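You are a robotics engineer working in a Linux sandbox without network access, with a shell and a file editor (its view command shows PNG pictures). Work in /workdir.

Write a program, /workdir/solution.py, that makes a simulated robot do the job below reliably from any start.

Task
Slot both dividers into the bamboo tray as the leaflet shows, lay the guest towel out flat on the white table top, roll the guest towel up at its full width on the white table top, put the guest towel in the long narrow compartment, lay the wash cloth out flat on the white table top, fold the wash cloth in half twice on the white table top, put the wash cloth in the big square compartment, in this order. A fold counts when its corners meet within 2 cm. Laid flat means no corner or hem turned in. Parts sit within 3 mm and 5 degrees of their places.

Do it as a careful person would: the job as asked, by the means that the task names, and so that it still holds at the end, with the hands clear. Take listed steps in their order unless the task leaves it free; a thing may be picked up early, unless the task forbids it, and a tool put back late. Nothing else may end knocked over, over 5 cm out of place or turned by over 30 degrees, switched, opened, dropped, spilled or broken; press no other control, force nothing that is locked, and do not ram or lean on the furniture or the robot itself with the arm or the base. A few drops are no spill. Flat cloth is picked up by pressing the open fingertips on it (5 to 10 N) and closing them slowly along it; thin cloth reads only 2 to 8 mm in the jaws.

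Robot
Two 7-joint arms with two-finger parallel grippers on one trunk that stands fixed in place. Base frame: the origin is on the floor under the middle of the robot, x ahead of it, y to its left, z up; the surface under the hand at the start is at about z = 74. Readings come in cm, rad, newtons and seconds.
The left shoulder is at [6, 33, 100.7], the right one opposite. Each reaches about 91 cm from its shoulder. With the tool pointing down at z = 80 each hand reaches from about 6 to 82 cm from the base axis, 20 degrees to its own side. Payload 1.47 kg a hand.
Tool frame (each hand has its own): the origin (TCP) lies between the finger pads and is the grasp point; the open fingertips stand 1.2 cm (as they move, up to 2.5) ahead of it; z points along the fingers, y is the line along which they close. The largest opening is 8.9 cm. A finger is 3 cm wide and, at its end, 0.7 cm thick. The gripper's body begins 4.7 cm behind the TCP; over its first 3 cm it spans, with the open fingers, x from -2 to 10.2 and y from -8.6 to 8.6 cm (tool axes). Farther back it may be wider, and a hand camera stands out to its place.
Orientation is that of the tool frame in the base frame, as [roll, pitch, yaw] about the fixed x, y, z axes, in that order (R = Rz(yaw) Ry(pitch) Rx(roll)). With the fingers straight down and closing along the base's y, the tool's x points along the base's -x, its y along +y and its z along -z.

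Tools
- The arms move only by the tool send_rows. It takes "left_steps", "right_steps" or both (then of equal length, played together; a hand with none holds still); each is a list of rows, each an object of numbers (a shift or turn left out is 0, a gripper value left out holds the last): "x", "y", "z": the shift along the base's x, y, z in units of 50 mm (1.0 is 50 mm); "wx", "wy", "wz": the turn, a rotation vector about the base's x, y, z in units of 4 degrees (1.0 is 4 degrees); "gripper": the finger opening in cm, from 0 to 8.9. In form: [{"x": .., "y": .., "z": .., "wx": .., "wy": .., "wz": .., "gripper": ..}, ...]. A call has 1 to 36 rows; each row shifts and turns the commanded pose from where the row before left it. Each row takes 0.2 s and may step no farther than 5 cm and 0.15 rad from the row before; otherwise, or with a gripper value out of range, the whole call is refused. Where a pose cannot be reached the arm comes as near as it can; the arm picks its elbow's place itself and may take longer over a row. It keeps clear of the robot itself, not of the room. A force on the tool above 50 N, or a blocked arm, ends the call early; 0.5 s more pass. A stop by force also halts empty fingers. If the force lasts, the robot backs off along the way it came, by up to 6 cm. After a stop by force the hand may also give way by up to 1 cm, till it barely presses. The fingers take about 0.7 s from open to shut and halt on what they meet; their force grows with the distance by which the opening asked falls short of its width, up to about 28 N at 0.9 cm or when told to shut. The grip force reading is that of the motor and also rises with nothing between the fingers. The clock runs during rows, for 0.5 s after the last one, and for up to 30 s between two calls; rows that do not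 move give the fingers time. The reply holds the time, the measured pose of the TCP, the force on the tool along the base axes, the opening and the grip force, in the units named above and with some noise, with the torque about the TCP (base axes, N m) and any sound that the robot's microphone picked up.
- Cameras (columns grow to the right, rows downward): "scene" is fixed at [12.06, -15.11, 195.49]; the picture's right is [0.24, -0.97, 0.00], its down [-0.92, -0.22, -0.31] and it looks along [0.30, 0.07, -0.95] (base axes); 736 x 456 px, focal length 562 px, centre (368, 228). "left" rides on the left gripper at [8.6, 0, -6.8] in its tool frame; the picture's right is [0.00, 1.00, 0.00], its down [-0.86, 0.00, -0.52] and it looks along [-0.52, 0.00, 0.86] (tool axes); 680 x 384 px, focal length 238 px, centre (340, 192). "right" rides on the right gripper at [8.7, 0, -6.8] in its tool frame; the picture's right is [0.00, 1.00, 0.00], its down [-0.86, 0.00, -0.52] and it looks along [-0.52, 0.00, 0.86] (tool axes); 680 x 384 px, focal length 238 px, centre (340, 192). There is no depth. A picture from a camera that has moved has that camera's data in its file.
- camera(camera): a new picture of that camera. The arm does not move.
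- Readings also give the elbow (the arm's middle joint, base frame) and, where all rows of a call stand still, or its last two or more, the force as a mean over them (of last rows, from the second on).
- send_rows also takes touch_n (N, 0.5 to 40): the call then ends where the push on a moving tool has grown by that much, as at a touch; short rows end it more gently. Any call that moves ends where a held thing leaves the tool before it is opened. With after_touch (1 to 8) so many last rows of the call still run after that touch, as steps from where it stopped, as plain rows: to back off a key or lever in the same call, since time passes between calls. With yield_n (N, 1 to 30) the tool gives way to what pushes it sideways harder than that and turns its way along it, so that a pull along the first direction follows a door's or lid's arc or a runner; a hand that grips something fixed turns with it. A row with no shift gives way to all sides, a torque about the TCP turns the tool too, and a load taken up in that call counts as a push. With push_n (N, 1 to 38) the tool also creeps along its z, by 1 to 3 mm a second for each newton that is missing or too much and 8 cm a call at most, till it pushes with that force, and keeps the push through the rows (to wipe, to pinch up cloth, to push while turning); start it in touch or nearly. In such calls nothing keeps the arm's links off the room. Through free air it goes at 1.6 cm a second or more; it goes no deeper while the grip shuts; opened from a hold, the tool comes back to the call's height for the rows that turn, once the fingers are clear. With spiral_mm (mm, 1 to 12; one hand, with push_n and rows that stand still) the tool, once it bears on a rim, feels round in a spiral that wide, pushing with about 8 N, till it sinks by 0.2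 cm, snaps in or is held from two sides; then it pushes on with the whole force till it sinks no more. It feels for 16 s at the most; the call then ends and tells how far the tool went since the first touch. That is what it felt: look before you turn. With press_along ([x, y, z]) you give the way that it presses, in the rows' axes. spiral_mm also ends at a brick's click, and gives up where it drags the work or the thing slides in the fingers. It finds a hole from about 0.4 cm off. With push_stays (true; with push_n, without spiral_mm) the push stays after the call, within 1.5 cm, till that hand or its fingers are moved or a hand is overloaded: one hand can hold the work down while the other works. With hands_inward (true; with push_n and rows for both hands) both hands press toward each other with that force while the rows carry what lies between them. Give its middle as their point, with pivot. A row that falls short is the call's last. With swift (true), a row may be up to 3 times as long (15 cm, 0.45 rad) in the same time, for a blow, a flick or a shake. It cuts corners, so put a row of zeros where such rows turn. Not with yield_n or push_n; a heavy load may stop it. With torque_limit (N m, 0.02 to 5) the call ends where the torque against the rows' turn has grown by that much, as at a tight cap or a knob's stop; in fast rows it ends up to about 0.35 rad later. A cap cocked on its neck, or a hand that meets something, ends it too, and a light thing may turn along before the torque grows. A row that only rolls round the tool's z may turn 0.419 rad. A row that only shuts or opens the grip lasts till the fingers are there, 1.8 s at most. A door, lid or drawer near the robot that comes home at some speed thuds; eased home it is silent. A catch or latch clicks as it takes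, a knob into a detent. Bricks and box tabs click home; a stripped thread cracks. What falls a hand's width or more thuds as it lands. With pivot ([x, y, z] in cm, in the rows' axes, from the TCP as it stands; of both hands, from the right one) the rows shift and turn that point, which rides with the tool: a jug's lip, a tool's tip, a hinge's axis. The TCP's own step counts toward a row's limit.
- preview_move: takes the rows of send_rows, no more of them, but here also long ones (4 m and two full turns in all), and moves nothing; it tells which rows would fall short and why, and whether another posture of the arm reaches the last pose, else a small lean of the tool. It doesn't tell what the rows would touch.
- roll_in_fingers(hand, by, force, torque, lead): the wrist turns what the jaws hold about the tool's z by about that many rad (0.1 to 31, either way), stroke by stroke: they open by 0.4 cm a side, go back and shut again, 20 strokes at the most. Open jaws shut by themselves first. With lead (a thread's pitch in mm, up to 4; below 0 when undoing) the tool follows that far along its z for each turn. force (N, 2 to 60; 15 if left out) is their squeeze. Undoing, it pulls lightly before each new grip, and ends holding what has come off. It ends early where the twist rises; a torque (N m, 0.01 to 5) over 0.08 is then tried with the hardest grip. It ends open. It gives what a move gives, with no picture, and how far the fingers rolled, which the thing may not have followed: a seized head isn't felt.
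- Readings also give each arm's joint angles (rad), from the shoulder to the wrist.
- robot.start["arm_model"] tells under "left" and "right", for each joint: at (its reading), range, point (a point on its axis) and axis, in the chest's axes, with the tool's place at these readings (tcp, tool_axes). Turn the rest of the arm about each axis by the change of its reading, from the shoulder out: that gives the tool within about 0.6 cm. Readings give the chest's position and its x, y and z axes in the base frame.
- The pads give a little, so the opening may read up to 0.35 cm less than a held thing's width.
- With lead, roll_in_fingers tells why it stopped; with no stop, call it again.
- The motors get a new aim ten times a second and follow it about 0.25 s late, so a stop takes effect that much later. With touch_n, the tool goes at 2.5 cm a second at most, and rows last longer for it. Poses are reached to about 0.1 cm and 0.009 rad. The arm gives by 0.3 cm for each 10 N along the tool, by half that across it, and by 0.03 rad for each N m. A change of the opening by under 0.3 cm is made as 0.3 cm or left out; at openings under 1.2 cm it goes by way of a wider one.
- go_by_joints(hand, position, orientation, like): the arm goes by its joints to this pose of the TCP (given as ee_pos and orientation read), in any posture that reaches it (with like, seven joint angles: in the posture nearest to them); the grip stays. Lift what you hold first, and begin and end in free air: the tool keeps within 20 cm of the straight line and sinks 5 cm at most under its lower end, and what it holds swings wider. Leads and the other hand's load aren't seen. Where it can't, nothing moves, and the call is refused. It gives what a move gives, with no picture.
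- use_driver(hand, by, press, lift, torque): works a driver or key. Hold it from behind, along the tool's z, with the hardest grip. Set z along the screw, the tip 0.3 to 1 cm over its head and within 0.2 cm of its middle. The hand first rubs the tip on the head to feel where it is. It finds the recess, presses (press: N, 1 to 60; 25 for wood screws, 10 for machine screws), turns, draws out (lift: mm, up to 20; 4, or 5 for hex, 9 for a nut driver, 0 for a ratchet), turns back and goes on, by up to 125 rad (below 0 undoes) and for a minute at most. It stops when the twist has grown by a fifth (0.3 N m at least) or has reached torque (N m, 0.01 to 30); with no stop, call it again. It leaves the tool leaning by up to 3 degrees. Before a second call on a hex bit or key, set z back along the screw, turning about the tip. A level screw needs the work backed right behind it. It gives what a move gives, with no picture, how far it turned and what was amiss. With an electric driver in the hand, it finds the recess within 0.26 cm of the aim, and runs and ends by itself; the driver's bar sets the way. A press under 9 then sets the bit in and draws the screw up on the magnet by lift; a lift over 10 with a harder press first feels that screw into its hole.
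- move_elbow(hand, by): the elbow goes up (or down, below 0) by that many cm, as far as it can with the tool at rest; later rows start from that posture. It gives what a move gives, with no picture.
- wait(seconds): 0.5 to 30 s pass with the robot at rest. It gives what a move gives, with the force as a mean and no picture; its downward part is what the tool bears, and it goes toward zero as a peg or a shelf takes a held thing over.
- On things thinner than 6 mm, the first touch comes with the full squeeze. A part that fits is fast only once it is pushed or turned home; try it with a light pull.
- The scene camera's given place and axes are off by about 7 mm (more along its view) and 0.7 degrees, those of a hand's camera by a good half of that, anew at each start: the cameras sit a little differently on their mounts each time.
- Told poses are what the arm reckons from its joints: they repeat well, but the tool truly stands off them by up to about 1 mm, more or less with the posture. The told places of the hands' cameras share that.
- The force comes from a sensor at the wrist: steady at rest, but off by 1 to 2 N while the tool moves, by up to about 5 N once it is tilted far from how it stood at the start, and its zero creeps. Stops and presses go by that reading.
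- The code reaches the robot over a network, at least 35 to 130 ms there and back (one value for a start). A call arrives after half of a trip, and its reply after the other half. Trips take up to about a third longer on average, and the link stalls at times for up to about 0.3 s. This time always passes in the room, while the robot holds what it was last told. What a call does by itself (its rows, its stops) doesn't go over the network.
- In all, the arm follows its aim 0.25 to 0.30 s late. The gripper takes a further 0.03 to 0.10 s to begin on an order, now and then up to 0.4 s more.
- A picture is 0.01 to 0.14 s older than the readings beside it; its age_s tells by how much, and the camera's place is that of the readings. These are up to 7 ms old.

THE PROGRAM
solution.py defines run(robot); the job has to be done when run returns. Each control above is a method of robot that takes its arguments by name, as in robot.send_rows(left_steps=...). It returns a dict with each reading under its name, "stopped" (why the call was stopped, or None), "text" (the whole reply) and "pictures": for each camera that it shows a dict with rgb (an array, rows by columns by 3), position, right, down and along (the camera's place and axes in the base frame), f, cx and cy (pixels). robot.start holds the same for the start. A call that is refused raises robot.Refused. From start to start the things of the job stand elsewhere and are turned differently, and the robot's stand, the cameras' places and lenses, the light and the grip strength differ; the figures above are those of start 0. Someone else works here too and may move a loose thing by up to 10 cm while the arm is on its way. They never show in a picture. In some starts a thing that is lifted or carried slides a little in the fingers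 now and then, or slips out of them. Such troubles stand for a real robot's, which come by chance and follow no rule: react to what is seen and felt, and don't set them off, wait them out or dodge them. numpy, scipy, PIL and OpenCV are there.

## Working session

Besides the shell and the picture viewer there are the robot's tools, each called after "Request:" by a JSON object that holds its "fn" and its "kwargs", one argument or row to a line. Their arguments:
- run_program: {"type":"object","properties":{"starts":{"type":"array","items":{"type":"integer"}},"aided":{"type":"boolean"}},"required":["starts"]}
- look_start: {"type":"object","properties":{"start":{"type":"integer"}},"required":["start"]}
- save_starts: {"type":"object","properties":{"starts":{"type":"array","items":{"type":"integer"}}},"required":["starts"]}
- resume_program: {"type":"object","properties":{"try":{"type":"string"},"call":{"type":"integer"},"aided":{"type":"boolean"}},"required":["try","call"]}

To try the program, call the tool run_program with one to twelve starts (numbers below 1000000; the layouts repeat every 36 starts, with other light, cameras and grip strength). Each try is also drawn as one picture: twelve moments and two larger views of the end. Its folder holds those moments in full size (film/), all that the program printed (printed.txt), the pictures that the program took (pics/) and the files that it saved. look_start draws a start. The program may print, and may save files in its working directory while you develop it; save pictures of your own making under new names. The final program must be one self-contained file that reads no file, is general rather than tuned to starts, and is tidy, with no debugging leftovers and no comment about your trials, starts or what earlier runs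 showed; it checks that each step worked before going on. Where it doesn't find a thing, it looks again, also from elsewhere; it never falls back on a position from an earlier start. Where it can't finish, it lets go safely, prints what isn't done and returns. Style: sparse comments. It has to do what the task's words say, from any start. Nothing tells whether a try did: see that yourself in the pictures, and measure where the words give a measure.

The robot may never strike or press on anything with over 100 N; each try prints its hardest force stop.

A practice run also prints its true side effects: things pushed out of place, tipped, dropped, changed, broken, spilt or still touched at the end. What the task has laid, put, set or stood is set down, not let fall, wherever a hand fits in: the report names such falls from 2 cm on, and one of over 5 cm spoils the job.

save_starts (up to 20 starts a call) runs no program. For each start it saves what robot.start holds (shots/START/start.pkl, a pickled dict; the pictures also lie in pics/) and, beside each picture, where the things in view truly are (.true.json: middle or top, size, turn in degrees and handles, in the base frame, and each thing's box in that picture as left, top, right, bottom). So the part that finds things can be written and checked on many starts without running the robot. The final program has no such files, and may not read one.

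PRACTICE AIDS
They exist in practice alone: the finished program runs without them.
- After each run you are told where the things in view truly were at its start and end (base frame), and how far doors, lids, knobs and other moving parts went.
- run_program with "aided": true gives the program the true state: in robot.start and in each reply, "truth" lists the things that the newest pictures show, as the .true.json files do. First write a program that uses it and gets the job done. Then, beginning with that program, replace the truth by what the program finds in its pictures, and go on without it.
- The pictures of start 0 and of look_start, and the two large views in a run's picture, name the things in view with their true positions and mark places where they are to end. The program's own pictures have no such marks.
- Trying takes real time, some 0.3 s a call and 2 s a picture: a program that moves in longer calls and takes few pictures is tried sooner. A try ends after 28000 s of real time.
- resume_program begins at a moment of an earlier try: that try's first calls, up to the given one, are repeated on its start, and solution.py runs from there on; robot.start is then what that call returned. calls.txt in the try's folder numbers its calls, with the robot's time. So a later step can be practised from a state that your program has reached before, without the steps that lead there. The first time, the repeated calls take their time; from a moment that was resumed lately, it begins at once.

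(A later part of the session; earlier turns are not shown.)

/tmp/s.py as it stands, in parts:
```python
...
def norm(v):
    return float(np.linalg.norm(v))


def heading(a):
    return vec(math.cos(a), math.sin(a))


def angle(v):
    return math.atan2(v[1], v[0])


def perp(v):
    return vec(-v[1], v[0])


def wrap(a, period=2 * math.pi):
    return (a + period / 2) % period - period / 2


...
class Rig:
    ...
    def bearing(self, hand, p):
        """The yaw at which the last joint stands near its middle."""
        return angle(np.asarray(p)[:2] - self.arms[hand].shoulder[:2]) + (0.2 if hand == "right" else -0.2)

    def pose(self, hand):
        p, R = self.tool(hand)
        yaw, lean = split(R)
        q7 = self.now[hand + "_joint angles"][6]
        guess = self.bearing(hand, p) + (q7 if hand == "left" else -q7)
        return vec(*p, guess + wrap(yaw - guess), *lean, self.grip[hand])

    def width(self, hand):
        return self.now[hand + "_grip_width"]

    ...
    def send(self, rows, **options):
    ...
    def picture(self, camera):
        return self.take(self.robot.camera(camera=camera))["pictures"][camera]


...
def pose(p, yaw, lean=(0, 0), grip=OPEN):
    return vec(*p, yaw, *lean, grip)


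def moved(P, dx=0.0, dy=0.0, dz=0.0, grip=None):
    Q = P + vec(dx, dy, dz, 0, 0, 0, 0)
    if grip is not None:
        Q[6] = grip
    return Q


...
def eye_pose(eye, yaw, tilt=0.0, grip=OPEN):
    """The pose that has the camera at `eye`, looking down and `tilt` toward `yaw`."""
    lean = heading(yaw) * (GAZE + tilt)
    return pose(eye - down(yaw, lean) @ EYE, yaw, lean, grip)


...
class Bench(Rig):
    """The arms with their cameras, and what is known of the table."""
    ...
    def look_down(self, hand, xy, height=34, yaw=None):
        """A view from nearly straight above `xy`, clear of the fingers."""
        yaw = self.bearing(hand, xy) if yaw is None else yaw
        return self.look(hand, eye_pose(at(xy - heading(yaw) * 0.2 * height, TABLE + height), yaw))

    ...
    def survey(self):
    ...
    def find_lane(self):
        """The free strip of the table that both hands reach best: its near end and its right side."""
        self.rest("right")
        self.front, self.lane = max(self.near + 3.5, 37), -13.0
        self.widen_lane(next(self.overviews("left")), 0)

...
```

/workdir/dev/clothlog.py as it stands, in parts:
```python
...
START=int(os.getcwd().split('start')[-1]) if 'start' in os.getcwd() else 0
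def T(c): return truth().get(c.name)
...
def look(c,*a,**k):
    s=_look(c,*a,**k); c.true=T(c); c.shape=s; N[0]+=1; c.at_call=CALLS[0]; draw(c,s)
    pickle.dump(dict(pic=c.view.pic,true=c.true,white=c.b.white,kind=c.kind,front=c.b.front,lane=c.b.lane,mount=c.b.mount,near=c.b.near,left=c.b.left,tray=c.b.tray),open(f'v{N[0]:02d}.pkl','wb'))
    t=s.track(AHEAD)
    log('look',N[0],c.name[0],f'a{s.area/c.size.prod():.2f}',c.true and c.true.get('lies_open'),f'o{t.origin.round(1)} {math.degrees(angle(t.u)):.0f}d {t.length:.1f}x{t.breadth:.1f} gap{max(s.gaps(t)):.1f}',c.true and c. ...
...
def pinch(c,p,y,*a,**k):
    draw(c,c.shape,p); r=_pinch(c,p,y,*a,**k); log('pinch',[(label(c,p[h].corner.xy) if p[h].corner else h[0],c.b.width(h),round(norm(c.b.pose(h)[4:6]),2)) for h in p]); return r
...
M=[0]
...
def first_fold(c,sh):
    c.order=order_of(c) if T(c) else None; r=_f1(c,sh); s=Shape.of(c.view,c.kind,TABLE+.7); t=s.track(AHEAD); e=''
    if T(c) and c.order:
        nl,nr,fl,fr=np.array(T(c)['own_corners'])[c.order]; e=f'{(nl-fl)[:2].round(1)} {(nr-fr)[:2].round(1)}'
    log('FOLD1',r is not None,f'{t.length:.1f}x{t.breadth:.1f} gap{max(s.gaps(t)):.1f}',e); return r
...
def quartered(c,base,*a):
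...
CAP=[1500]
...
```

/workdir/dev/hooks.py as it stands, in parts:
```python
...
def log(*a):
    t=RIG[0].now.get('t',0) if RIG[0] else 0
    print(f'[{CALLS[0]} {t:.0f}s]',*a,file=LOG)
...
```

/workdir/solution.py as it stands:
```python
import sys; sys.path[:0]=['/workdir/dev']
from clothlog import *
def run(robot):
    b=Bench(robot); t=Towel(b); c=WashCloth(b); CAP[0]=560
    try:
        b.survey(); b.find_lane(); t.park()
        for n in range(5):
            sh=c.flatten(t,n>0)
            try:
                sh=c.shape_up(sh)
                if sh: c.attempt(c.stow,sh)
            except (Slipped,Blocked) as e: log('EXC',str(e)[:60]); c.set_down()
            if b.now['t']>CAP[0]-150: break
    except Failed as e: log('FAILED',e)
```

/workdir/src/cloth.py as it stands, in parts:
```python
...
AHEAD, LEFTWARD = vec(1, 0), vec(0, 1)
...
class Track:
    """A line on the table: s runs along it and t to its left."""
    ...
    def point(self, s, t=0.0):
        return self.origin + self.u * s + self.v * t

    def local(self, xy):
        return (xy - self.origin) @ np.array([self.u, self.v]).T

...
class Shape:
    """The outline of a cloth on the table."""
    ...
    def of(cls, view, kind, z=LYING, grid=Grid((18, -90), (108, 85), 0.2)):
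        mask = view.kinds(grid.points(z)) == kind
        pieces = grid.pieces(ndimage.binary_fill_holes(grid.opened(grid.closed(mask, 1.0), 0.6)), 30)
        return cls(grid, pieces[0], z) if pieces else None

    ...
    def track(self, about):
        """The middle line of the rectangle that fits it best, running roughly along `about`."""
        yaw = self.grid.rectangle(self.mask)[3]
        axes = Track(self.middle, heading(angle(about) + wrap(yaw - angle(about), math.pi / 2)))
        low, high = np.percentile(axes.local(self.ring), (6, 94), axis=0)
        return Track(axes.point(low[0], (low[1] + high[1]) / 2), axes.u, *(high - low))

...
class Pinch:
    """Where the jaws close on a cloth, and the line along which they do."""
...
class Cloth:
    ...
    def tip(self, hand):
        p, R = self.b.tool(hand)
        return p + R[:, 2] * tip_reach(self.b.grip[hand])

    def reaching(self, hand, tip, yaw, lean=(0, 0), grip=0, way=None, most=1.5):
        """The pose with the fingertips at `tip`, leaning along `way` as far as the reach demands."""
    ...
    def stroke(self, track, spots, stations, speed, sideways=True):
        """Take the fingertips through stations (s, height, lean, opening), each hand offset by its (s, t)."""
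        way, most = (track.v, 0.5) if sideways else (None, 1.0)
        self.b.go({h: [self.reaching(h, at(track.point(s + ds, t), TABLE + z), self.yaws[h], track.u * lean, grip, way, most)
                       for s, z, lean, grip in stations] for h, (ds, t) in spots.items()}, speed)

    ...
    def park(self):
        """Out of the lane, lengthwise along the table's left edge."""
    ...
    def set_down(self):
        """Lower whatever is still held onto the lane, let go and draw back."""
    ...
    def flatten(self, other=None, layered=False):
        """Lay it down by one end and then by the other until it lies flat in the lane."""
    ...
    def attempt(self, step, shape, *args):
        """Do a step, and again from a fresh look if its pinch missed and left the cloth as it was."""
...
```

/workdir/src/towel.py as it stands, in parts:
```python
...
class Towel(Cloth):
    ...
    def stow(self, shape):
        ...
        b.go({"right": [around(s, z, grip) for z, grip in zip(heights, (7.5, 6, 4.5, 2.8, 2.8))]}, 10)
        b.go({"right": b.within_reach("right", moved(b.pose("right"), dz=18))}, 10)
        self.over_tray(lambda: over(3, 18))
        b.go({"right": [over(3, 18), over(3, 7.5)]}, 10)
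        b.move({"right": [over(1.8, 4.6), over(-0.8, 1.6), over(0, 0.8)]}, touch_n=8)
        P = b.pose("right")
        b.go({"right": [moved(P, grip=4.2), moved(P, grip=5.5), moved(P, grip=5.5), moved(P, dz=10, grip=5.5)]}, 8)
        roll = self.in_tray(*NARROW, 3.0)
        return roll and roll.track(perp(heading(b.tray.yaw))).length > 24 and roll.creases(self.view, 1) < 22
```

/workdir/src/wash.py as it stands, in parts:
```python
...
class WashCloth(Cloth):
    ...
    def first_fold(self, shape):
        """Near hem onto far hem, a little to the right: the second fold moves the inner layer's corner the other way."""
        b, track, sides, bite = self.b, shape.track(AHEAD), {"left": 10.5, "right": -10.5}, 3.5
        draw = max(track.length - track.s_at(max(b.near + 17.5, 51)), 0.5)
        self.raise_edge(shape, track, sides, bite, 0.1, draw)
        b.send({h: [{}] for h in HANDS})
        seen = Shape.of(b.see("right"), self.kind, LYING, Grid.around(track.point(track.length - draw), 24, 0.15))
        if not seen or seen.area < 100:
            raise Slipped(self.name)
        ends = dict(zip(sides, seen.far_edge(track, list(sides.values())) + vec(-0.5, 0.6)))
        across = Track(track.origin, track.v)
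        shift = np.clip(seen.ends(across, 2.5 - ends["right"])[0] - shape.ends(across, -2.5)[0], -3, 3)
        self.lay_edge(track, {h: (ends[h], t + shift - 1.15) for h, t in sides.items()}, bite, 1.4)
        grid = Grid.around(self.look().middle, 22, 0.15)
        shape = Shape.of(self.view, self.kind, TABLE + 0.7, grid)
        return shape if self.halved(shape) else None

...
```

```bash
cd /workdir; cat dev/x_stow.py; echo ------; cat dev/x_pad.py; echo -----; cat dev/x_two.py; grep -B1 -A0 "in_tray" runs/077*/log.txt | grep pinch
```

```text
from clothlog import *
H='right'
def shot(c,tag):
    c.b.send({H:[{}]}); im=c.b.picture(H)['rgb'][84:384,170:510].copy(); cv2.putText(im,f'{M[0]+1} {tag} {c.b.width(H):.2f}',(4,18),0,.65,(255,0,0),2); Image.fromarray(im).save(f'm{M[0]+1:02d}a.png')
def placer(c,track,side,k=0):
    b=c.b
    def over(s,z,grip=0.0,lean=0.0):
        u=heading(angle(track.u)+wrap(b.tray.yaw-angle(track.u),math.pi/2))
        tip=at(Track(b.tray.p[:2],u).point(s+k,side),FLOOR+z)
        return c.reaching(H,tip,c.yaws[H]+wrap(angle(u)-angle(track.u)),u*lean,grip=grip,way=perp(u))
    return over
def edge(c,sh,tag,about,bite,side=0.0,tilt=.2):
    b=c.b; track=sh.track(about); k=bite-4.5; over=placer(c,track,side,k)
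    s=c.scoop(sh,track,{H:side},bite,tilt); c.w=b.width(H)
    c.stroke(track,{H:(s,side)},[(0,3,0,0),(4,9,0,0),(4,16,0,0)],8); shot(c,tag)
    b.go({H:over(8-k,16)},16)
    b.go({H:[over(8-k,13-k),over(6-k,10.5-k),over(1,6.5),over(-1.5,3.8),over(-2.3,2.0)]},8)
    b.go({H:[over(-2.5,2.0,1.8),over(-3.6,2.2,3.4),over(-4.6,2.6,5),over(-4.6,2.6,5),over(-4.8,9,5)]},4)
def ridge(c,sh,tag,off,push):
    b=c.b; tr=sh.track(LEFTWARD); line=Track(tr.point(tr.length/2),tr.v); spot=(off,1.0)
    c.pinch({H:Pinch(line.point(*spot),line.u)},{H:b.yaw(H,line.origin,angle(line.v),math.pi)},8.0,6,push=8); c.w=b.width(H); z=c.tip(H)[2]-(FLOOR if c.inside else TABLE)
    over=placer(c,line,spot[1],off)
    c.stroke(line,{H:spot},[(0,3,0,0),(0,14,0,0)],8); shot(c,tag)
    b.go({H:over(-8,14)},16); b.go({H:[over(-8,8.5),over(-5,6.5),over(-1.5,3.5),over(0,z+.3)]},8)
    b.send({H:[{}]+[{"gripper":float(g)} for g in np.linspace(c.w,8.5,8)[1:]]+[{}]},push_n=push)
    b.go({H:moved(b.pose(H),dz=6)},10)
VAR={'S':lambda *a:edge(*a,-LEFTWARD,4.5),'s':lambda *a:edge(*a,-LEFTWARD,3.3),
     'N':lambda *a:edge(*a,AHEAD,4.5),'n':lambda *a:edge(*a,AHEAD,3.3),'V':lambda *a:ridge(*a,1.5,8)}
def mx(c): return distance.pdist(np.array(T(c)['own_corners'])[:,:2]).max()
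def stack(c,sh):
    nl,nr,fl,fr=np.array(T(c)['own_corners'])[c.order]; st=np.array([fr,nr,nl,fl]); loc=sh.track(LEFTWARD).local(st[:,:2]); return loc-loc[1:3].mean(0)
def experiment(robot,names):
    b=Bench(robot); t=Towel(b); c=WashCloth(b)
    b.survey(); b.find_lane(); t.park(); i=0
    for n in range(5):
        sh=c.flatten(t,n>0)
        try:
            sh=c.first_fold(sh)
            if not sh and Shape.of(c.view,c.kind).track(AHEAD).length>15: continue
            sh=sh or Shape.of(c.view,c.kind,TABLE+.7)
            c.attempt(c.second_fold,sh); sh=Shape.of(c.view,c.kind,TABLE+1.6); m=mx(c); k=0; c.inside=False
            if m>3.2: continue
            while m<4.5:
                if b.now['t']>CAP[0]: raise Failed('cap')
                v=names[i%len(names)]; i+=1; k+=1; a=stack(c,sh)
                VAR[v](c,sh,v); c.inside=True; c.place=b.tray.p[:2]; c.view=b.look_down(H,c.place,30); r=c.tidy(FLOOR) is not None
                sh=Shape.of(c.view,c.kind,FLOOR+1.6); tr=sh.track(LEFTWARD); d=stack(c,sh)-a
                off=Track(b.tray.p[:2],tr.u).local(tr.point(tr.length/2))
                log('STOWED',v,k,r,'%.1f>%.1f'%(m,mx(c)),'w',c.w,'%.1fx%.1f'%(tr.length,tr.breadth),'top %.1f'%(T(c)['top_z']-FLOOR),'ds',d[:,0].round(1),'dt',d[:,1].round(1),'off',off.round(1),'img',M[0]); m=mx(c)
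            return
        except (Slipped,Blocked) as e: log('EXC',str(e)[:60]); c.set_down()
------
from clothlog import *
K=[0]
H='right'
def measure(c,tag):
    b=c.b; K[0]+=1
    v=b.look_down(H,c.place,27,0.9); t=T(c); sh=Shape.of(v,c.kind,TABLE+1.6); c.view=v; c.shape=sh; c.place=sh.middle
    tr=sh.track(LEFTWARD); k=np.array(t['own_corners'])[c.order]; nl,nr,fl,fr=k
    stack=np.array([fr,nr,nl,fl]); loc=tr.local(stack[:,:2]); loc[:,1]+=tr.breadth/2
    mx=distance.pdist(k[:,:2]).max()
    log('M',K[0],tag,'max %.1f'%mx,'s',loc[:,0].round(1),'t',loc[:,1].round(1),'z',(stack[:,2]-74).round(1),'%.1fx%.1f %.0fd'%(tr.length,tr.breadth,math.degrees(angle(tr.u))-90),t['top_z'])
    pickle.dump(dict(top=v.raw,true=t,stack=stack,white=b.white[H],mount=b.mount[H],tag=tag,max=mx,base=TABLE,place=c.place),open(f'k{K[0]:02d}.pkl','wb'))
    return sh,tr,stack,mx
def shot(c,tag,suffix='x'):
    c.b.send({H:[{}]}); im=c.b.picture(H)['rgb'][84:384,170:510].copy(); cv2.putText(im,f'{K[0]+1} {tag} {c.b.width(H):.2f}',(4,18),0,.65,(255,0,0),2); Image.fromarray(im).save(f'k{K[0]+1:02d}{suffix}.png')
def lay(c,sh,track,s,side,bite,tag):
    b=c.b; w=b.width(H)
    c.stroke(track,{H:(s,side)},[(0,3,0,0),(4,9,0,0),(4,16,0,0)],8); shot(c,tag)
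    tr=Track(sh.middle+np.clip(c.spot-sh.middle,-4,4),track.u); k=bite-4.5
    over=lambda s,z,g=0.:c.reaching(H,at(tr.point(s+k,side),TABLE+z),c.yaws[H],grip=g,way=tr.v)
    b.go({H:[over(8,16),over(8,13-k),over(6,10.5-k),over(1,6.5),over(-1.5,3.8),over(-2.3,2.0)]},8)
    b.go({H:[over(-2.5,2.0,1.8),over(-3.6,2.2,3.4),over(-4.6,2.6,5),over(-4.6,2.6,5),over(-4.8,9,5)]},4); c.place=tr.origin; log('EDGE w',w)
def edge(c,sh,tr,tag,side,bite,tilt):
    s=c.scoop(sh,tr,{H:side},bite,tilt); lay(c,sh,tr,s,side,bite,tag)
def gather(c,sh,tr,tag,side,bite,top,most=.45):
    b=c.b; hold=sh.ends(tr,side)[0]+bite; spots={H:(hold,side)}; grip=bite+1.5
    def jaws(g,dz=0):
        gap=max(g,1.0); lean=min(math.asin(min(top/(gap+.7),1)),most)
        low=max(0.7*math.sin(lean),top-gap*math.sin(lean) if lean==most else 0)
        return (-gap/2*math.cos(lean),low+gap/2*math.sin(lean)+dz,lean,g)
    c.yaws=c.outward(tr,spots); s,z,lean,g=jaws(grip)
    b.travel({H:c.reaching(H,at(tr.point(hold+s,side),TABLE+6),c.yaws[H],tr.u*lean,grip,tr.v,.5)},88)
    c.stroke(tr,spots,[jaws(grip,2),jaws(grip),jaws(grip)],6); f=b.force(H)
    c.stroke(tr,spots,[jaws(g) for g in np.linspace(grip,0,11)[1:]]+[jaws(0)]*2,12); log('GATHER',f,b.force(H))
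    lay(c,sh,tr,hold,side,bite,tag)
def ridge(c,sh,tr,tag,way,off,grip,path,push=8,spread=0.0,side=0.0):
    b=c.b; u=unit(tr.u*way[0]+tr.v*way[1]); mid=tr.point(tr.length/2); line=Track(mid,u); spots={H:(off,side)}
    yaws={H:b.yaw(H,mid,angle(line.v),math.pi)}
    c.pinch({H:Pinch(line.point(off,side),u)},yaws,grip,6,push=push); w=b.width(H); z=c.tip(H)[2]-TABLE
    c.stroke(line,spots,[(0,3,0,0),(0,9,0,0),(0,14,0,0)],8); shot(c,tag)
    to=Track(mid+np.clip(c.spot-mid,-4,4),u)
    over=lambda s,z,g=0.:c.reaching(H,at(to.point(s+off,side),TABLE+z),c.yaws[H],grip=g,way=line.v)
    b.go({H:[over(path[0][0],14)]+[over(s,h if h else z+.3) for s,h in path]},8)
    d=u*spread/35
    b.send({H:[{"gripper":float(g),"x":float(d[0]),"y":float(d[1])} for g in np.linspace(w,grip,8)[1:]]+[{}]},push_n=3)
    b.go({H:moved(b.pose(H),dz=6)},10); c.place=to.origin; log('EDGE w',w,'z',round(z,2))
P2=[(2,7),(-1,3.5),(1,0)]
VAR={'U2':lambda *a:ridge(*a,(1,0),-1.5,8.0,P2,spread=-1),
     'U4':lambda *a:ridge(*a,(-1,0),-1.5,8.0,P2,spread=-1),
     'V2':lambda *a:ridge(*a,(0,1),-1.5,8.0,P2,spread=-1,side=.7),
     'V4':lambda *a:ridge(*a,(0,-1),-1.5,8.0,P2,spread=-1,side=-.7)}
def experiment(robot,names,**kw):
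    b=Bench(robot); t=Towel(b); c=WashCloth(b)
    for k,v in kw.items(): setattr(c,k,v)
    b.survey(); b.find_lane(); t.park(); i=0
    for n in range(5):
        sh=c.flatten(t,n>0)
        try:
            sh=c.first_fold(sh)
            if not sh: continue
            c.second_fold(sh); c.spot=c.place+vec(2,2)
            sh,tr,stack,mx=measure(c,'fold')
            while mx<3.2:
                if b.now['t']>CAP[0]: raise Failed('cap')
                v=names[i%len(names)]; i+=1; VAR[v](c,sh,tr,v); sh,tr,stack,mx=measure(c,v)
        except (Slipped,Blocked) as e: log('EXC',str(e)[:60]); c.set_down()
-----
from clothlog import *
def wood(b):
    Slotter(b, LONG, "long divider").run(); Slotter(b, SHORT, "short divider").run()
def go(robot,kind,with_wood,times=9,**kw):
    b=Bench(robot); t=Towel(b); w=WashCloth(b); c,o=(t,w) if kind=='towel' else (w,t)
    for k,v in kw.items(): setattr(c,k,v)
    log('VARIANT',kw); b.survey()
    if with_wood: wood(b)
    b.find_lane(); o.park()
    for n in range(times):
        sh=c.flatten(o,n>0)
        try:
            sh=c.shape_up(sh)
            if sh and c.stow(sh) and kind=='towel': return
        except (Slipped,Blocked) as e: log('EXC',str(e)[:60]); c.set_down()
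runs/077_start1359/log.txt-[136 320s] pinch [('r', 2.16, 0.02)]
runs/077_start1360/log.txt-[235 572s] pinch [('r', 1.99, 0.01)]
runs/077_start1361/log.txt-[159 376s] pinch [('r', 2.07, 0.01)]
runs/077_start1364/log.txt-[239 573s] pinch [('r', 2.0, 0.01)]
runs/077_start1365/log.txt-[207 472s] pinch [('r', 1.93, 0.01)]
runs/077_start1366/log.txt-[139 314s] pinch [('r', 1.96, 0.02)]
```

```bash
cd /workdir; cat dev/vs.py; python3 dev/vs.py 6 270 runs/077_start1359/n0[35].png runs/077_start1360/n0[79].png runs/077_start1361/n0[35].png runs/077_start1364/n0[57].png runs/077_start1365/n0[79].png runs/077_start1366/n0[35].png runs/077_start1359/m0[46].png runs/077_start1360/m08.png runs/077_start1360/m10.png runs/077_start1361/m0[46].png runs/077_start1364/m0[68].png runs/077_start1365/m08.png runs/077_start1365/m10.png runs/077_start1366/m0[46].png
```

```text
import sys,glob; sys.path.insert(0,'/workdir/dev')
from dv import *
# vs.py cols width pattern...
fs=[f for p in sys.argv[3:] for f in sorted(glob.glob('/workdir/runs/'+p))]
ims=[]
for f in fs:
    im=np.array(Image.open(f).convert('RGB')); cv2.putText(im,f.split('start')[-1].split('/')[0],(3,im.shape[0]-5),0,.7,(255,0,255),2); ims.append(im)
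grid(ims,int(sys.argv[1]),int(sys.argv[2])); print(len(ims))Traceback (most recent call last):
  File "/workdir/dev/vs.py", line 8, in <module>
    grid(ims,int(sys.argv[1]),int(sys.argv[2])); print(len(ims))
    ~~~~^^^^^^^^^^^^^^^^^^^^^^^^^^^^^^^^^^^^^^^
  File "/workdir/dev/dv.py", line 158, in grid
    h=max(i.shape[0] for i in ims); out=[]
ValueError: max() iterable argument is empty
```

View /workdir/dev/a.png

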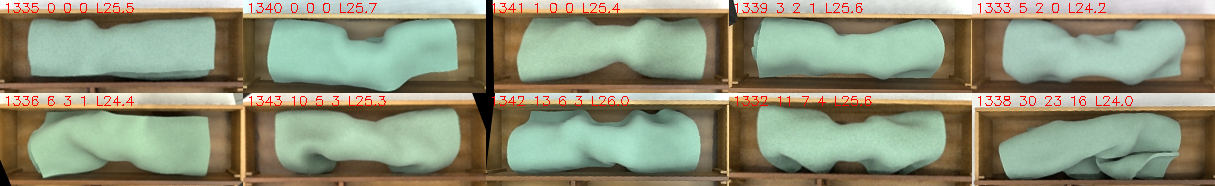

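```bash
cd /workdir; sed -i 's/\.length > 24 and roll/.length > 23 and roll/' src/towel.py; python3 dev/vs.py 6 240 077_start1359/n0[35].png 077_start1360/n0[79].png 077_start1361/n0[35].png 077_start1364/n0[57].png 077_start1365/n0[79].png 077_start1366/n0[35].png 077_start1359/m0[46].png 077_start1360/m08.png 077_start1360/m10.png 077_start1361/m0[46].png 077_start1364/m0[68].png 077_start1365/m08.png 077_start1365/m10.png 077_start1366/m0[46].png
```

```text
24
```

View /workdir/dev/a.png

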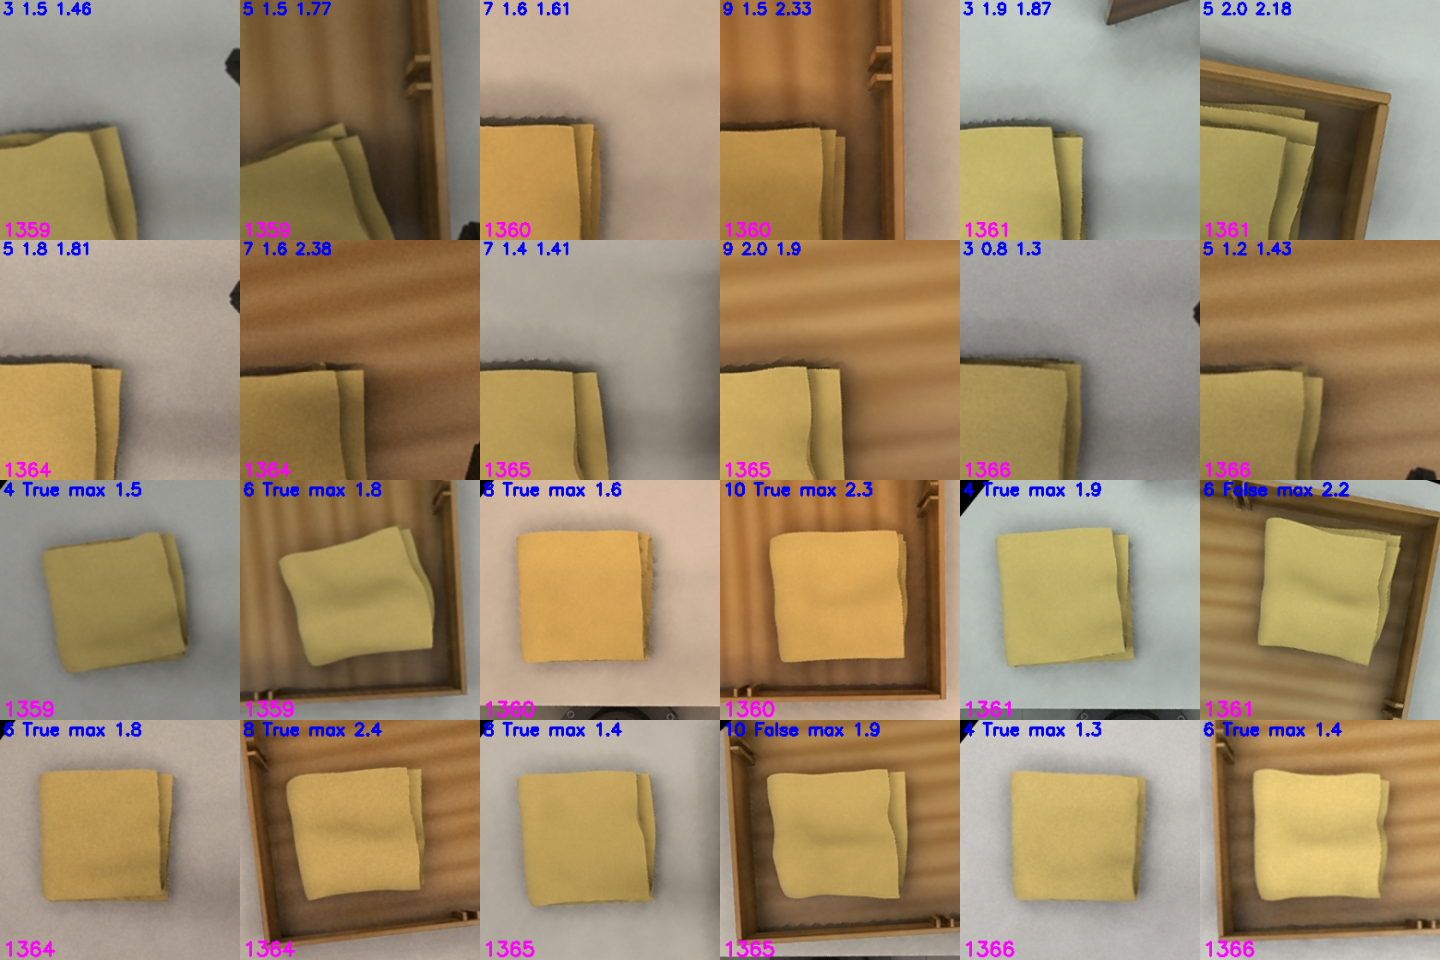

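```bash
cd /workdir; for v in A B C; do grep -H "STOWED $v" runs/076*/log.txt | sed 's/runs.076_start//; s/.log.txt:\[[^]]*\]//' | cut -c1-150; done; grep -l "STOWED" runs/0[4-7]*/log.txt | cut -d_ -f1 | uniq -c
```

```text
1344 STOWED A 1 False 2.1>2.0 w 1.97 14.6x12.9 top 4.4 ds [-0.1  0.  -0.  -0.1] dt [ 0.4 -0.   0.  -0.3] img 4
1345 STOWED A 1 False 1.6>1.5 w 2.32 14.3x12.6 top 5.0 ds [ 0.4  0.  -0.  -0. ] dt [-0.7 -0.1  0.1 -0.2] img 4
1346 STOWED A 0 False 1.8>1.6 w 2.05 14.4x12.5 top 4.7 ds [ 0.6  0.1 -0.1 -0.2] dt [-0.3  0.2 -0.2  0.3] img 3
1347 STOWED A 0 False 2.0>19.0 w 1.37 19.3x14.2 top 5.6 ds [17.3  1.3 -1.3 -1.7] dt [-1.4 -0.8  0.8  1. ] img 2
1350 STOWED A 2 False 3.0>3.2 w 2.06 13.7x13.7 top 4.2 ds [ 0.   0.1 -0.1 -0.1] dt [-0.2 -0.   0.  -0. ] img 5
1351 STOWED A 2 False 3.2>3.2 w 2.56 14.9x12.4 top 5.2 ds [-0.2  0.2 -0.2 -0.2] dt [-0.2  0.1 -0.1 -0.6] img 5
1352 STOWED A 1 False 2.0>3.4 w 2.08 14.2x13.5 top 4.1 ds [ 0.9 -0.   0.  -0.5] dt [-0.9  0.1 -0.1  0.1] img 4
1353 STOWED A 1 False 2.4>2.4 w 2.21 14.2x13.3 top 3.8 ds [-0.1 -0.   0.  -0.2] dt [ 0.   0.1 -0.1  0.5] img 4
1354 STOWED A 0 False 1.9>1.6 w 2.03 14.5x12.5 top 4.6 ds [ 0.1 -0.1  0.1 -0.2] dt [ 0.1  0.1 -0.1 -0.1] img 3
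1355 STOWED A 0 False 1.4>2.4 w 1.93 14.2x12.8 top 4.7 ds [-0.2  0.1 -0.1  0.4] dt [-1.2 -0.1  0.1 -0.2] img 2
1344 STOWED B 2 False 2.0>1.9 w 2.23 14.7x12.9 top 4.5 ds [ 0. -0.  0. -0.] dt [-0.1 -0.   0.   0.4] img 5
1345 STOWED B 2 False 1.5>1.4 w 2.48 14.2x13.3 top 4.6 ds [-0.6 -0.3  0.3 -0.2] dt [ 1.5  0.1 -0.1 -0.1] img 5
1348 STOWED B 0 True 1.3>3.1 w 2.05 14.0x14.1 top 3.3 ds [ 1.  -0.2  0.2 -0.3] dt [ 2.5  0.1 -0.1 -0.1] img 2
1349 STOWED B 0 True 1.8>1.7 w 2.01 14.2x13.4 top 4.0 ds [-0.1 -0.   0.  -0.5] dt [ 0.4  0.2 -0.2  0.3] img 2
1350 STOWED B 0 False 1.4>3.2 w 2.13 14.3x12.8 top 5.1 ds [ 0.7  0.4 -0.4 -0.2] dt [-1.  -0.4  0.4  0.7] img 8
1352 STOWED B 0 False 2.1>2.4 w 2.31 14.2x13.7 top 3.9 ds [ 0.1 -0.2  0.2 -0.2] dt [-1.2 -0.2  0.2  0.3] img 6
1353 STOWED B 2 True 2.4>2.4 w 2.31 14.5x12.9 top 4.1 ds [ 0.1 -0.   0.  -0.1] dt [ 0.1 -0.   0.  -0. ] img 5
1354 STOWED B 1 False 1.8>1.5 w 2.24 14.6x13.4 top 4.3 ds [ 0.  -0.   0.  -0.2] dt [-0.2  0.1 -0.1  0.3] img 5
1355 STOWED B 1 False 2.3>2.8 w 2.27 14.3x13.1 top 4.6 ds [-0.2 -0.   0.   0.4] dt [ 0.   0.1 -0.1  0.4] img 4
1348 STOWED C 1 False 3.2>4.4 w 2.0 14.2x12.7 top 5.2 ds [ 0.2  0.  -0.  -0.1] dt [ 1.6  0.2 -0.2 -0.5] img 4
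1349 STOWED C 1 True 1.5>2.0 w 1.92 14.5x14.0 top 2.6 ds [ 0.4 -0.1  0.1  0.2] dt [-0.7  0.1 -0.1 -0. ] img 4
1350 STOWED C 0 False 1.8>1.9 w 1.96 13.4x14.0 top 4.1 ds [-1.2  0.1 -0.1  0.6] dt [-0.2 -0.1  0.1 -0.5] img 2
1351 STOWED C 0 False 2.1>2.6 w 1.88 14.9x13.6 top 4.6 ds [ 0.3  0.1 -0.1 -0.3] dt [-0.3 -0.   0.  -0.3] img 2
1352 STOWED C 1 True 2.3>2.3 w 2.08 13.7x13.6 top 3.9 ds [-0.5 -0.   0.  -0.3] dt [-0.2  0.1 -0.1  0.5] img 8
1354 STOWED C 2 False 1.5>1.8 w 2.27 14.3x12.9 top 4.4 ds [ 0.1 -0.1  0.1  0.1] dt [-0.7 -0.1  0.1 -0.1] img 6
1355 STOWED C 2 False 2.8>1.6 w 2.72 14.7x12.0 top 4.8 ds [ 0.1  0.1 -0.1 -0.6] dt [ 0.6 -0.   0.  -0.6] img 5
     11 runs/065
     11 runs/066
     12 runs/076
```

```bash
cd /workdir; for r in 058 059 060 061 062 063 064 065 066; do echo $r $(cat runs/${r}_*/log.txt 2>/dev/null | grep -E "\] (M [0-9]+|STOWED) " | awk '{ if ($3=="M") print $5; else print $4}' | sort | uniq -c | tr '\n' ' '); f=$(ls -d runs/${r}_* | head -1); grep -hE "VAR|experiment" $f/solution.py | head -5 | cut -c1-400; done
```

```text
058
            import x_fold; x_fold.experiment(robot,V[START],[[(3,2),(4,1.2)],[(2.5,4),(5,2)]][START%2])
            import x_roll; x_roll.experiment(robot)
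059
            import x_fold; x_fold.experiment(robot,*V[START])
            import x_roll; x_roll.experiment(robot)
060 4 E1 9 E4 5 F 4 G 6 H 9 Rd 10 Ru 7 Rv 5 Rv6 11 drag1.1 11 drag1.5 10 drag1.9 15 fold
    try: x_pad.experiment(robot,*V[START])
061
062 7 E30b 6 E33 3 G13 1 G13b 2 G15c 4 G17 6 R4 14 R5 15 fold
    try: x_pad.experiment(robot,V[START])
063 1 D0 11 U0 23 U1 15 U2 9 U3 11 V0 11 fold
    try: x_pad.experiment(robot,V[START],SKEW=1.2)
064 13 U4 6 V2 22 V4 11 fold
    try: x_pad.experiment(robot,V[START],SKEW=1.1)
065 7 A 7 B 10 C 7 D
    try: experiment(robot,n[k:]+n[:k])
066 9 N 8 S 11 V 7 n 12 s
    try: experiment(robot,n[k:]+n[:k])
```

```bash
cd /workdir; for r in 060 062 063; do for t in Rd R4 R5 D0; do grep -hE -B1 "\] M [0-9]+ $t " runs/${r}_*/log.txt | grep -E "\] M" | cut -d' ' -f3-| cut -c1-140 | sed "s/^/$r /"; done; done | head -70; cat runs/062_*/solution.py | head -30; grep -h "STOWED" runs/065*/log.txt | cut -d' ' -f3- | sort | cut -c1-150
```

```text
060 M 5 Rd max 2.4 s [ 2.4 -0.   0.7  1.7] t [-0.4 -0.1  0.4  1.2] z [0.3 0.3 1.3 2. ] 15.2x13.7 -12d 77.5
060 M 9 Rd max 5.0 s [ 4.5 -0.1  0.7  1.7] t [-1.2  0.6  0.9  1. ] z [0.3 0.3 1.3 2. ] 15.2x14.0 -12d 77.6
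060 M 3 Rd max 7.3 s [4.5 0.7 0.3 2.4] t [ 6.6  0.4  1.  -0.1] z [0.2 0.3 0.8 1.8] 13.5x16.1 -16d 79.5
060 M 4 Rd max 2.1 s [1.8 0.2 1.1 1.8] t [1.5 1.2 0.5 2.4] z [0.3 2.2 3.4 5.1] 14.5x13.8 6d 79.1
060 M 8 Rd max 3.5 s [1.9 0.1 0.  1. ] t [-0.5  0.9  0.9  2.9] z [0.3 0.6 2.4 4.8] 14.3x13.3 8d 78.8
060 M 6 Rd max 1.9 s [ 1.3 -0.5  0.3  1.4] t [0.5 0.7 0.5 0.4] z [0.3 1.2 1.6 2.1] 15.0x13.8 -13d 77.4
060 M 11 Rd max 1.8 s [ 0.4 -0.7 -0.2  1.1] t [1.7 0.9 0.8 0.5] z [0.3 1.  1.5 1.9] 14.2x13.2 -19d 78.5
060 M 4 Rd max 2.3 s [ 0.7  0.4 -0.1  1.2] t [2.3 0.9 0.7 0.1] z [0.8 0.3 1.7 2.4] 14.2x14.0 5d 77.6
060 M 9 Rd max 1.7 s [ 1.4  0.1 -0.1  1.2] t [-0.4  0.1  0.5  0.2] z [0.3 0.5 1.7 2.5] 14.7x13.7 0d 77.2
062 M 2 R4 max 2.8 s [ 0.2 -0.1  0.2  2.3] t [1.3 1.8 1.7 0.5] z [0.3 0.9 1.5 2. ] 14.1x14.2 10d 78.5
062 M 4 R4 max 2.3 s [2.1 0.1 0.1 2. ] t [0.2 1.3 1.3 0.5] z [0.3 0.6 1.2 2. ] 13.7x14.3 9d 78.2
062 M 6 R4 max 2.2 s [ 1.2 -0.1 -0.1  1.8] t [0.6 1.7 1.7 0.6] z [0.3 0.8 1.3 2. ] 14.0x14.2 14d 78.3
062 M 8 R4 max 2.5 s [ 1.3 -0.2 -0.2  1.7] t [0.2 1.7 1.9 0.4] z [0.3 0.7 1.3 1.9] 13.9x14.1 17d 78.3
062 M 10 R4 max 2.7 s [ 1.5 -0.4 -0.4  1.6] t [0.2 1.8 2.1 0.3] z [0.3 0.7 1.3 1.8] 13.9x14.1 21d 78.4
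062 M 12 R4 max 2.6 s [ 1.4 -0.2 -0.3  1.5] t [-0.   1.6  2.   0.3] z [0.3 0.7 1.3 1.9] 14.1x13.9 21d 78.4
062 M 3 R5 max 2.1 s [ 0.9 -0.3 -0.1  1.8] t [0.2 0.7 0.8 0.8] z [0.3 0.9 1.8 2.2] 13.8x14.0 -23d 77.3
062 M 5 R5 max 2.6 s [ 0.8 -0.3  0.8  2.3] t [2.3 1.2 0.8 0.9] z [0.3 0.7 1.3 3.4] 13.8x13.9 -29d 77.9
062 M 7 R5 max 5.9 s [5.9 0.  0.6 2.4] t [ 0.7 -0.1  0.5  1.1] z [0.3 0.3 1.2 1.5] 14.7x13.7 -42d 77.1
062 M 2 R5 max 1.7 s [1.8 0.7 0.2 0. ] t [1.6 1.8 1.8 1.5] z [0.3 0.7 1.2 2.6] 12.8x14.4 5d 78.6
062 M 4 R5 max 2.0 s [ 1.2 -0.2  0.2  1.8] t [-0.2  0.2  0.3  0.5] z [0.3 0.9 1.6 2.3] 13.6x13.9 -7d 78.0
062 M 6 R5 max 2.3 s [ 0.6 -0.2  0.5  2.1] t [-0.3 -0.   0.5  0.5] z [0.5 1.  1.7 2.5] 13.8x13.9 -17d 77.6
062 M 8 R5 max 2.3 s [0.6 0.3 1.4 2.4] t [-0.2 -0.1  1.   0.9] z [0.5 1.1 1.5 3.4] 13.8x14.2 -18d 78.6
062 M 10 R5 max 2.4 s [ 1.2  0.2 -0.2  1.5] t [-0.5 -0.1  1.4  1.2] z [0.4 0.8 1.5 2.5] 13.9x14.1 -24d 77.1
062 M 2 R5 max 6.1 s [ 5.4 -0.5  0.8  0.8] t [0.4 1.8 0.6 1.7] z [0.3 0.3 0.9 2.2] 13.0x14.3 4d 78.1
062 M 3 R5 max 2.2 s [1.8 0.2 0.2 2.1] t [0.8 1.8 1.6 0.7] z [0.3 0.7 1.3 2.3] 13.6x14.6 9d 78.2
062 M 5 R5 max 2.3 s [ 1.2 -0.2  0.   1.8] t [0.4 1.5 1.5 0.3] z [0.3 0.8 1.4 1.9] 14.0x14.0 11d 78.3
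062 M 7 R5 max 2.4 s [ 1.6 -0.2 -0.1  1.9] t [0.  1.5 1.7 0.3] z [0.3 0.6 1.2 1.7] 14.1x14.0 13d 78.3
062 M 9 R5 max 2.6 s [ 1.6 -0.3 -0.2  1.8] t [0.  1.6 1.9 0.4] z [0.3 0.7 1.3 1.7] 14.0x14.1 17d 78.4
062 M 11 R5 max 2.7 s [ 1.5 -0.1 -0.1  2. ] t [0.1 1.7 2.  0.3] z [0.3 0.7 1.3 1.9] 13.9x14.1 18d 78.4
063 M 2 D0 max 10.1 s [ 1.9  1.8 -0.4  1.6] t [-0.9  9.1  5.9  7.3] z [1.2 0.8 2.9 4. ] 13.9x17.2 17d 78.0
import sys; sys.path[:0]=['/workdir/dev']
from clothlog import START,CAP,log,Failed
CAP[0]=560
V={0:['G13','G17'],1:['G17','G13'],2:['G13b','G15c'],3:['G15c','G13b'],4:['E33','E30b'],5:['E30b','E33'],6:['R5','R4'],8:['R4','R5'],
   10:['G13','G13b'],11:['G17','G15c'],12:['E33','R5'],14:['R5','E30b']}
def run(robot):
    import x_pad
    try: x_pad.experiment(robot,V[START])
    except Failed as e: log('FAILED',e)
import sys; sys.path[:0]=['/workdir/dev']
from clothlog import START,CAP,log,Failed
CAP[0]=560
V={0:['G13','G17'],1:['G17','G13'],2:['G13b','G15c'],3:['G15c','G13b'],4:['E33','E30b'],5:['E30b','E33'],6:['R5','R4'],8:['R4','R5'],
   10:['G13','G13b'],11:['G17','G15c'],12:['E33','R5'],14:['R5','E30b']}
def run(robot):
    import x_pad
    try: x_pad.experiment(robot,V[START])
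    except Failed as e: log('FAILED',e)
import sys; sys.path[:0]=['/workdir/dev']
from clothlog import START,CAP,log,Failed
CAP[0]=560
V={0:['G13','G17'],1:['G17','G13'],2:['G13b','G15c'],3:['G15c','G13b'],4:['E33','E30b'],5:['E30b','E33'],6:['R5','R4'],8:['R4','R5'],
   10:['G13','G13b'],11:['G17','G15c'],12:['E33','R5'],14:['R5','E30b']}
def run(robot):
    import x_pad
    try: x_pad.experiment(robot,V[START])
    except Failed as e: log('FAILED',e)
import sys; sys.path[:0]=['/workdir/dev']
from clothlog import START,CAP,log,Failed
CAP[0]=560
STOWED A 1 False 1.5>1.3 13.7x12.2 top 5.2 off [ 0.2 -0.3] F [2. 0. 7.] tray 0.1 img 2
STOWED A 1 False 1.5>2.4 14.7x11.5 top 5.1 off [0.  0.3] F [ 2. -0.  6.] tray 0.1 img 2
STOWED A 1 False 1.9>14.7 12.7x13.9 top 6.6 off [ 0.4 -0. ] F [ 1. -0.  5.] tray 0.1 img 2
STOWED A 2 False 2.0>1.2 13.8x13.5 top 5.1 off [ 1.3 -0.2] F [ 2. -1.  5.] tray 0.0 img 3
STOWED A 3 False 1.9>2.1 14.7x12.1 top 4.5 off [-0.   1.1] F [2. 0. 6.] tray 0.0 img 4
STOWED A 3 False 2.7>2.4 14.2x13.0 top 4.9 off [0.7 0.8] F [2. 0. 5.] tray 0.0 img 4
STOWED A 7 False 3.3>3.1 14.2x12.7 top 4.7 off [-0.1  0.4] F [2. 0. 3.] tray 0.0 img 8
STOWED B 1 False 2.0>4.2 14.1x12.2 top 5.1 off [ 0.1 -0.2] F [2. 0. 5.] tray 0.1 img 2
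STOWED B 2 False 1.3>1.4 14.3x11.3 top 5.5 off [-0.2 -0.1] F [0. 1. 5.] tray 0.0 img 3
STOWED B 2 False 2.4>2.5 15.2x10.5 top 5.0 off [-0.3  0.7] F [ 1. -1.  4.] tray 0.0 img 3
STOWED B 3 False 1.2>1.0 14.1x12.1 top 5.0 off [-0.1  0.8] F [ 0. -0.  4.] tray 0.0 img 4
STOWED B 4 False 2.1>1.9 14.9x11.6 top 4.6 off [ 0.1 -0.1] F [0. 1. 4.] tray 0.0 img 5
STOWED B 4 False 2.4>2.1 14.6x11.9 top 5.4 off [-0.2 -0.1] F [ 1. -0.  4.] tray 0.0 img 5
STOWED B 8 False 3.1>3.1 14.1x12.7 top 4.8 off [ 0.  -0.1] F [1. 0. 4.] tray 0.0 img 9
STOWED C 1 False 1.6>2.9 15.1x12.9 top 5.0 off [-0.3 -1.1] F [0. 1. 5.] tray 0.0 img 2
STOWED C 1 False 2.0>2.5 14.6x12.7 top 4.2 off [-0.1  0.6] F [2. 0. 5.] tray 0.1 img 2
STOWED C 1 False 2.2>3.6 14.0x13.8 top 3.9 off [0.1 0.2] F [ 0. -0.  4.] tray 0.1 img 2
STOWED C 1 True 1.4>1.7 14.3x13.1 top 4.0 off [-0.1 -0.1] F [0. 1. 4.] tray 0.1 img 2
STOWED C 3 False 1.4>1.5 14.5x11.6 top 4.9 off [0.  1.1] F [ 1. -0.  4.] tray 0.0 img 4
STOWED C 3 False 2.5>2.2 14.8x11.1 top 4.6 off [-0.1  0. ] F [ 1. -0.  3.] tray 0.0 img 4
STOWED C 4 False 1.0>1.4 14.1x12.6 top 4.6 off [0.3 0.6] F [0. 0. 3.] tray 0.0 img 5
STOWED C 5 False 1.9>2.0 14.9x11.6 top 4.7 off [0.2 0.7] F [1. 0. 3.] tray 0.0 img 6
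STOWED C 5 False 2.1>2.5 14.9x11.1 top 5.0 off [-0.1  0.5] F [1. 0. 4.] tray 0.0 img 6
STOWED C 9 False 3.1>3.8 14.1x12.6 top 5.2 off [-0.1 -0.1] F [2. 1. 3.] tray 0.0 img 10
STOWED D 1 False 1.2>2.0 11.0x14.7 top 5.0 off [-0.7 -0.4] F [-0. -2.  7.] tray 0.1 img 2
STOWED D 1 False 1.3>3.9 10.3x14.8 top 5.4 off [-0.1 -0.3] F [ 0. -3.  8.] tray 0.1 img 2
STOWED D 1 False 2.6>3.9 12.8x14.7 top 4.2 off [-0.2 -0.5] F [ 1. -2.  9.] tray 0.1 img 2
STOWED D 2 False 2.5>2.7 12.2x14.0 top 5.2 off [-0.2 -0.1] F [ 1. -2.  9.] tray 0.0 img 3
STOWED D 2 True 1.7>1.9 14.2x14.1 top 3.4 off [1.1 0.5] F [-0. -2.  5.] tray 0.0 img 3
STOWED D 5 False 1.4>1.3 11.9x14.2 top 5.3 off [-0.2  0.5] F [-0. -3.  8.] tray 0.0 img 6
STOWED D 6 False 2.5>3.3 13.8x14.3 top 4.3 off [1.1 0.4] F [ 1. -2.  5.] tray 0.0 img 7
```

```bash
cd /workdir; cat > dev/x_w2.py <<'E'
import sys; sys.path[:0]=['/workdir/dev']
from clothlog import *
H='right'
def st4(c): nl,nr,fl,fr=np.array(T(c)['own_corners'])[c.order]; return np.array([fr,nr,nl,fl])
def stack(c,sh): loc=sh.track(LEFTWARD).local(st4(c)[:,:2]); return loc-loc[1:3].mean(0)
def mx(c): return distance.pdist(st4(c)[:,:2]).max()
def halved(c,sh):
    k=st4(c); return max(norm((k[0]-k[1])[:2]),norm((k[2]-k[3])[:2]))<2.6
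WashCloth.halved=halved
WashCloth.corners_meet=lambda *a:True
def close(c,sh,base):
    b=c.b; tr=sh.track(LEFTWARD); k=Track(tr.point(0,-tr.breadth/2),tr.u); vs=[]
    for s,t in ((1,1),(0,-6),(-5,0)):
        e=k.point(s,t); vs.append(b.look(H,eye_pose(at(e,base+20),b.bearing(H,e)),88).raw)
    pickle.dump(dict(views=vs,corner=k,white=b.white[H],mount=b.mount[H],stack=st4(c),base=base),open(f'o{M[0]:02d}.pkl','wb'))
def phase(c,tag,u):
    c.b.picture(H)
    if not T(c): return
    k=st4(c); loc=Track(c.tip(H)[:2],-perp(u)*-1).local(k[:,:2]) ; log('PH',tag,'s',loc[:,0].round(1),'t',loc[:,1].round(1),'z',(k[:,2]-c.tip(H)[2]).round(1))
def ridge(c,sh,base,spot,side,lean):
    b=c.b; track=sh.track(LEFTWARD); line=Track(track.point(track.length/2),track.v); yaw=b.yaw(H,line.origin,angle(line.v),math.pi)
    u=heading(angle(line.u)+wrap(b.tray.yaw-angle(line.u),math.pi/2))
    def over(s,z,t=0,l=0):
        return c.reaching(H,at(Track(b.tray.p[:2],u).point(spot[0]+.5+s,spot[1]+t),FLOOR+z),yaw+wrap(angle(u)-angle(line.u)),u*l,way=perp(u))
    c.pinch({H:Pinch(line.point(*spot),line.u)},{H:yaw},8.0,6,push=8); c.w=b.width(H); z=c.tip(H)[2]-base; phase(c,'shut',line.u)
    c.stroke(line,{H:spot},[(0,3,0,0),(0,7,lean,0),(0,18,lean,0)],8); phase(c,'hang',line.u)
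    b.go({H:over(-8,18,side,lean)},16); b.go({H:[over(-8,8.5,side,lean),over(-5,6.5,side*.8,lean*.6),over(-1.5,3.5,side*.3),over(0,z+.3)]},8); phase(c,'land',u)
    b.send({H:[{}]+[{"gripper":float(g)} for g in np.linspace(c.w,8.5,8)[1:]]+[{}]},push_n=8)
    b.go({H:moved(b.pose(H),dz=8)},10); phase(c,'free',u)
VAR={'L':((1.5,1.0),2.2,0),'M':((1.5,2.3),1.2,0),'K':((1.5,1.8),1.2,.6)}
def measure(c,tag,k,a,m):
    b=c.b; c.place=b.tray.p[:2]; c.view=b.look_down(H,c.place,30); r=c.quartered(FLOOR,15.1,12) is not None
    sh=Shape.of(c.view,c.kind,FLOOR+1.6); tr=sh.track(LEFTWARD); d=stack(c,sh)-a
    log('STOWED',tag,k,r,'%.1f>%.1f'%(m,mx(c)),'w',c.w,'%.1fx%.1f'%(tr.length,tr.breadth),'top %.1f'%(T(c)['top_z']-FLOOR),'ds',d[:,0].round(1),'dt',d[:,1].round(1),'img',M[0])
    close(c,sh,FLOOR); return sh
def run(robot):
    b=Bench(robot); t=Towel(b); c=WashCloth(b); CAP[0]=640
    try:
        b.survey(); b.find_lane(); t.park()
        for n in range(5):
            sh=c.flatten(t,n>0)
            try:
                sh=c.first_fold(sh)
                if not sh: continue
                c.attempt(c.second_fold,sh); sh=Shape.of(c.view,c.kind,TABLE+1.6); base=TABLE
                for k in range(2):
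                    if mx(c)>3.0: break
                    v='LMK'[(START+n+k)%3]; a,m=stack(c,sh),mx(c); ridge(c,sh,base,*VAR[v]); base=FLOOR; sh=measure(c,v,k,a,m)
                if b.now['t']>CAP[0]-170: break
            except (Slipped,Blocked) as e: log('EXC',str(e)[:60]); c.set_down()
    except Failed as e: log('FAILED',e)
E
sed -i 's/vec(-0.5, 0.6)/vec(-0.85, 0.7)/' src/wash.py; cp dev/x_w2.py solution.py
```

```text
(no output)
```

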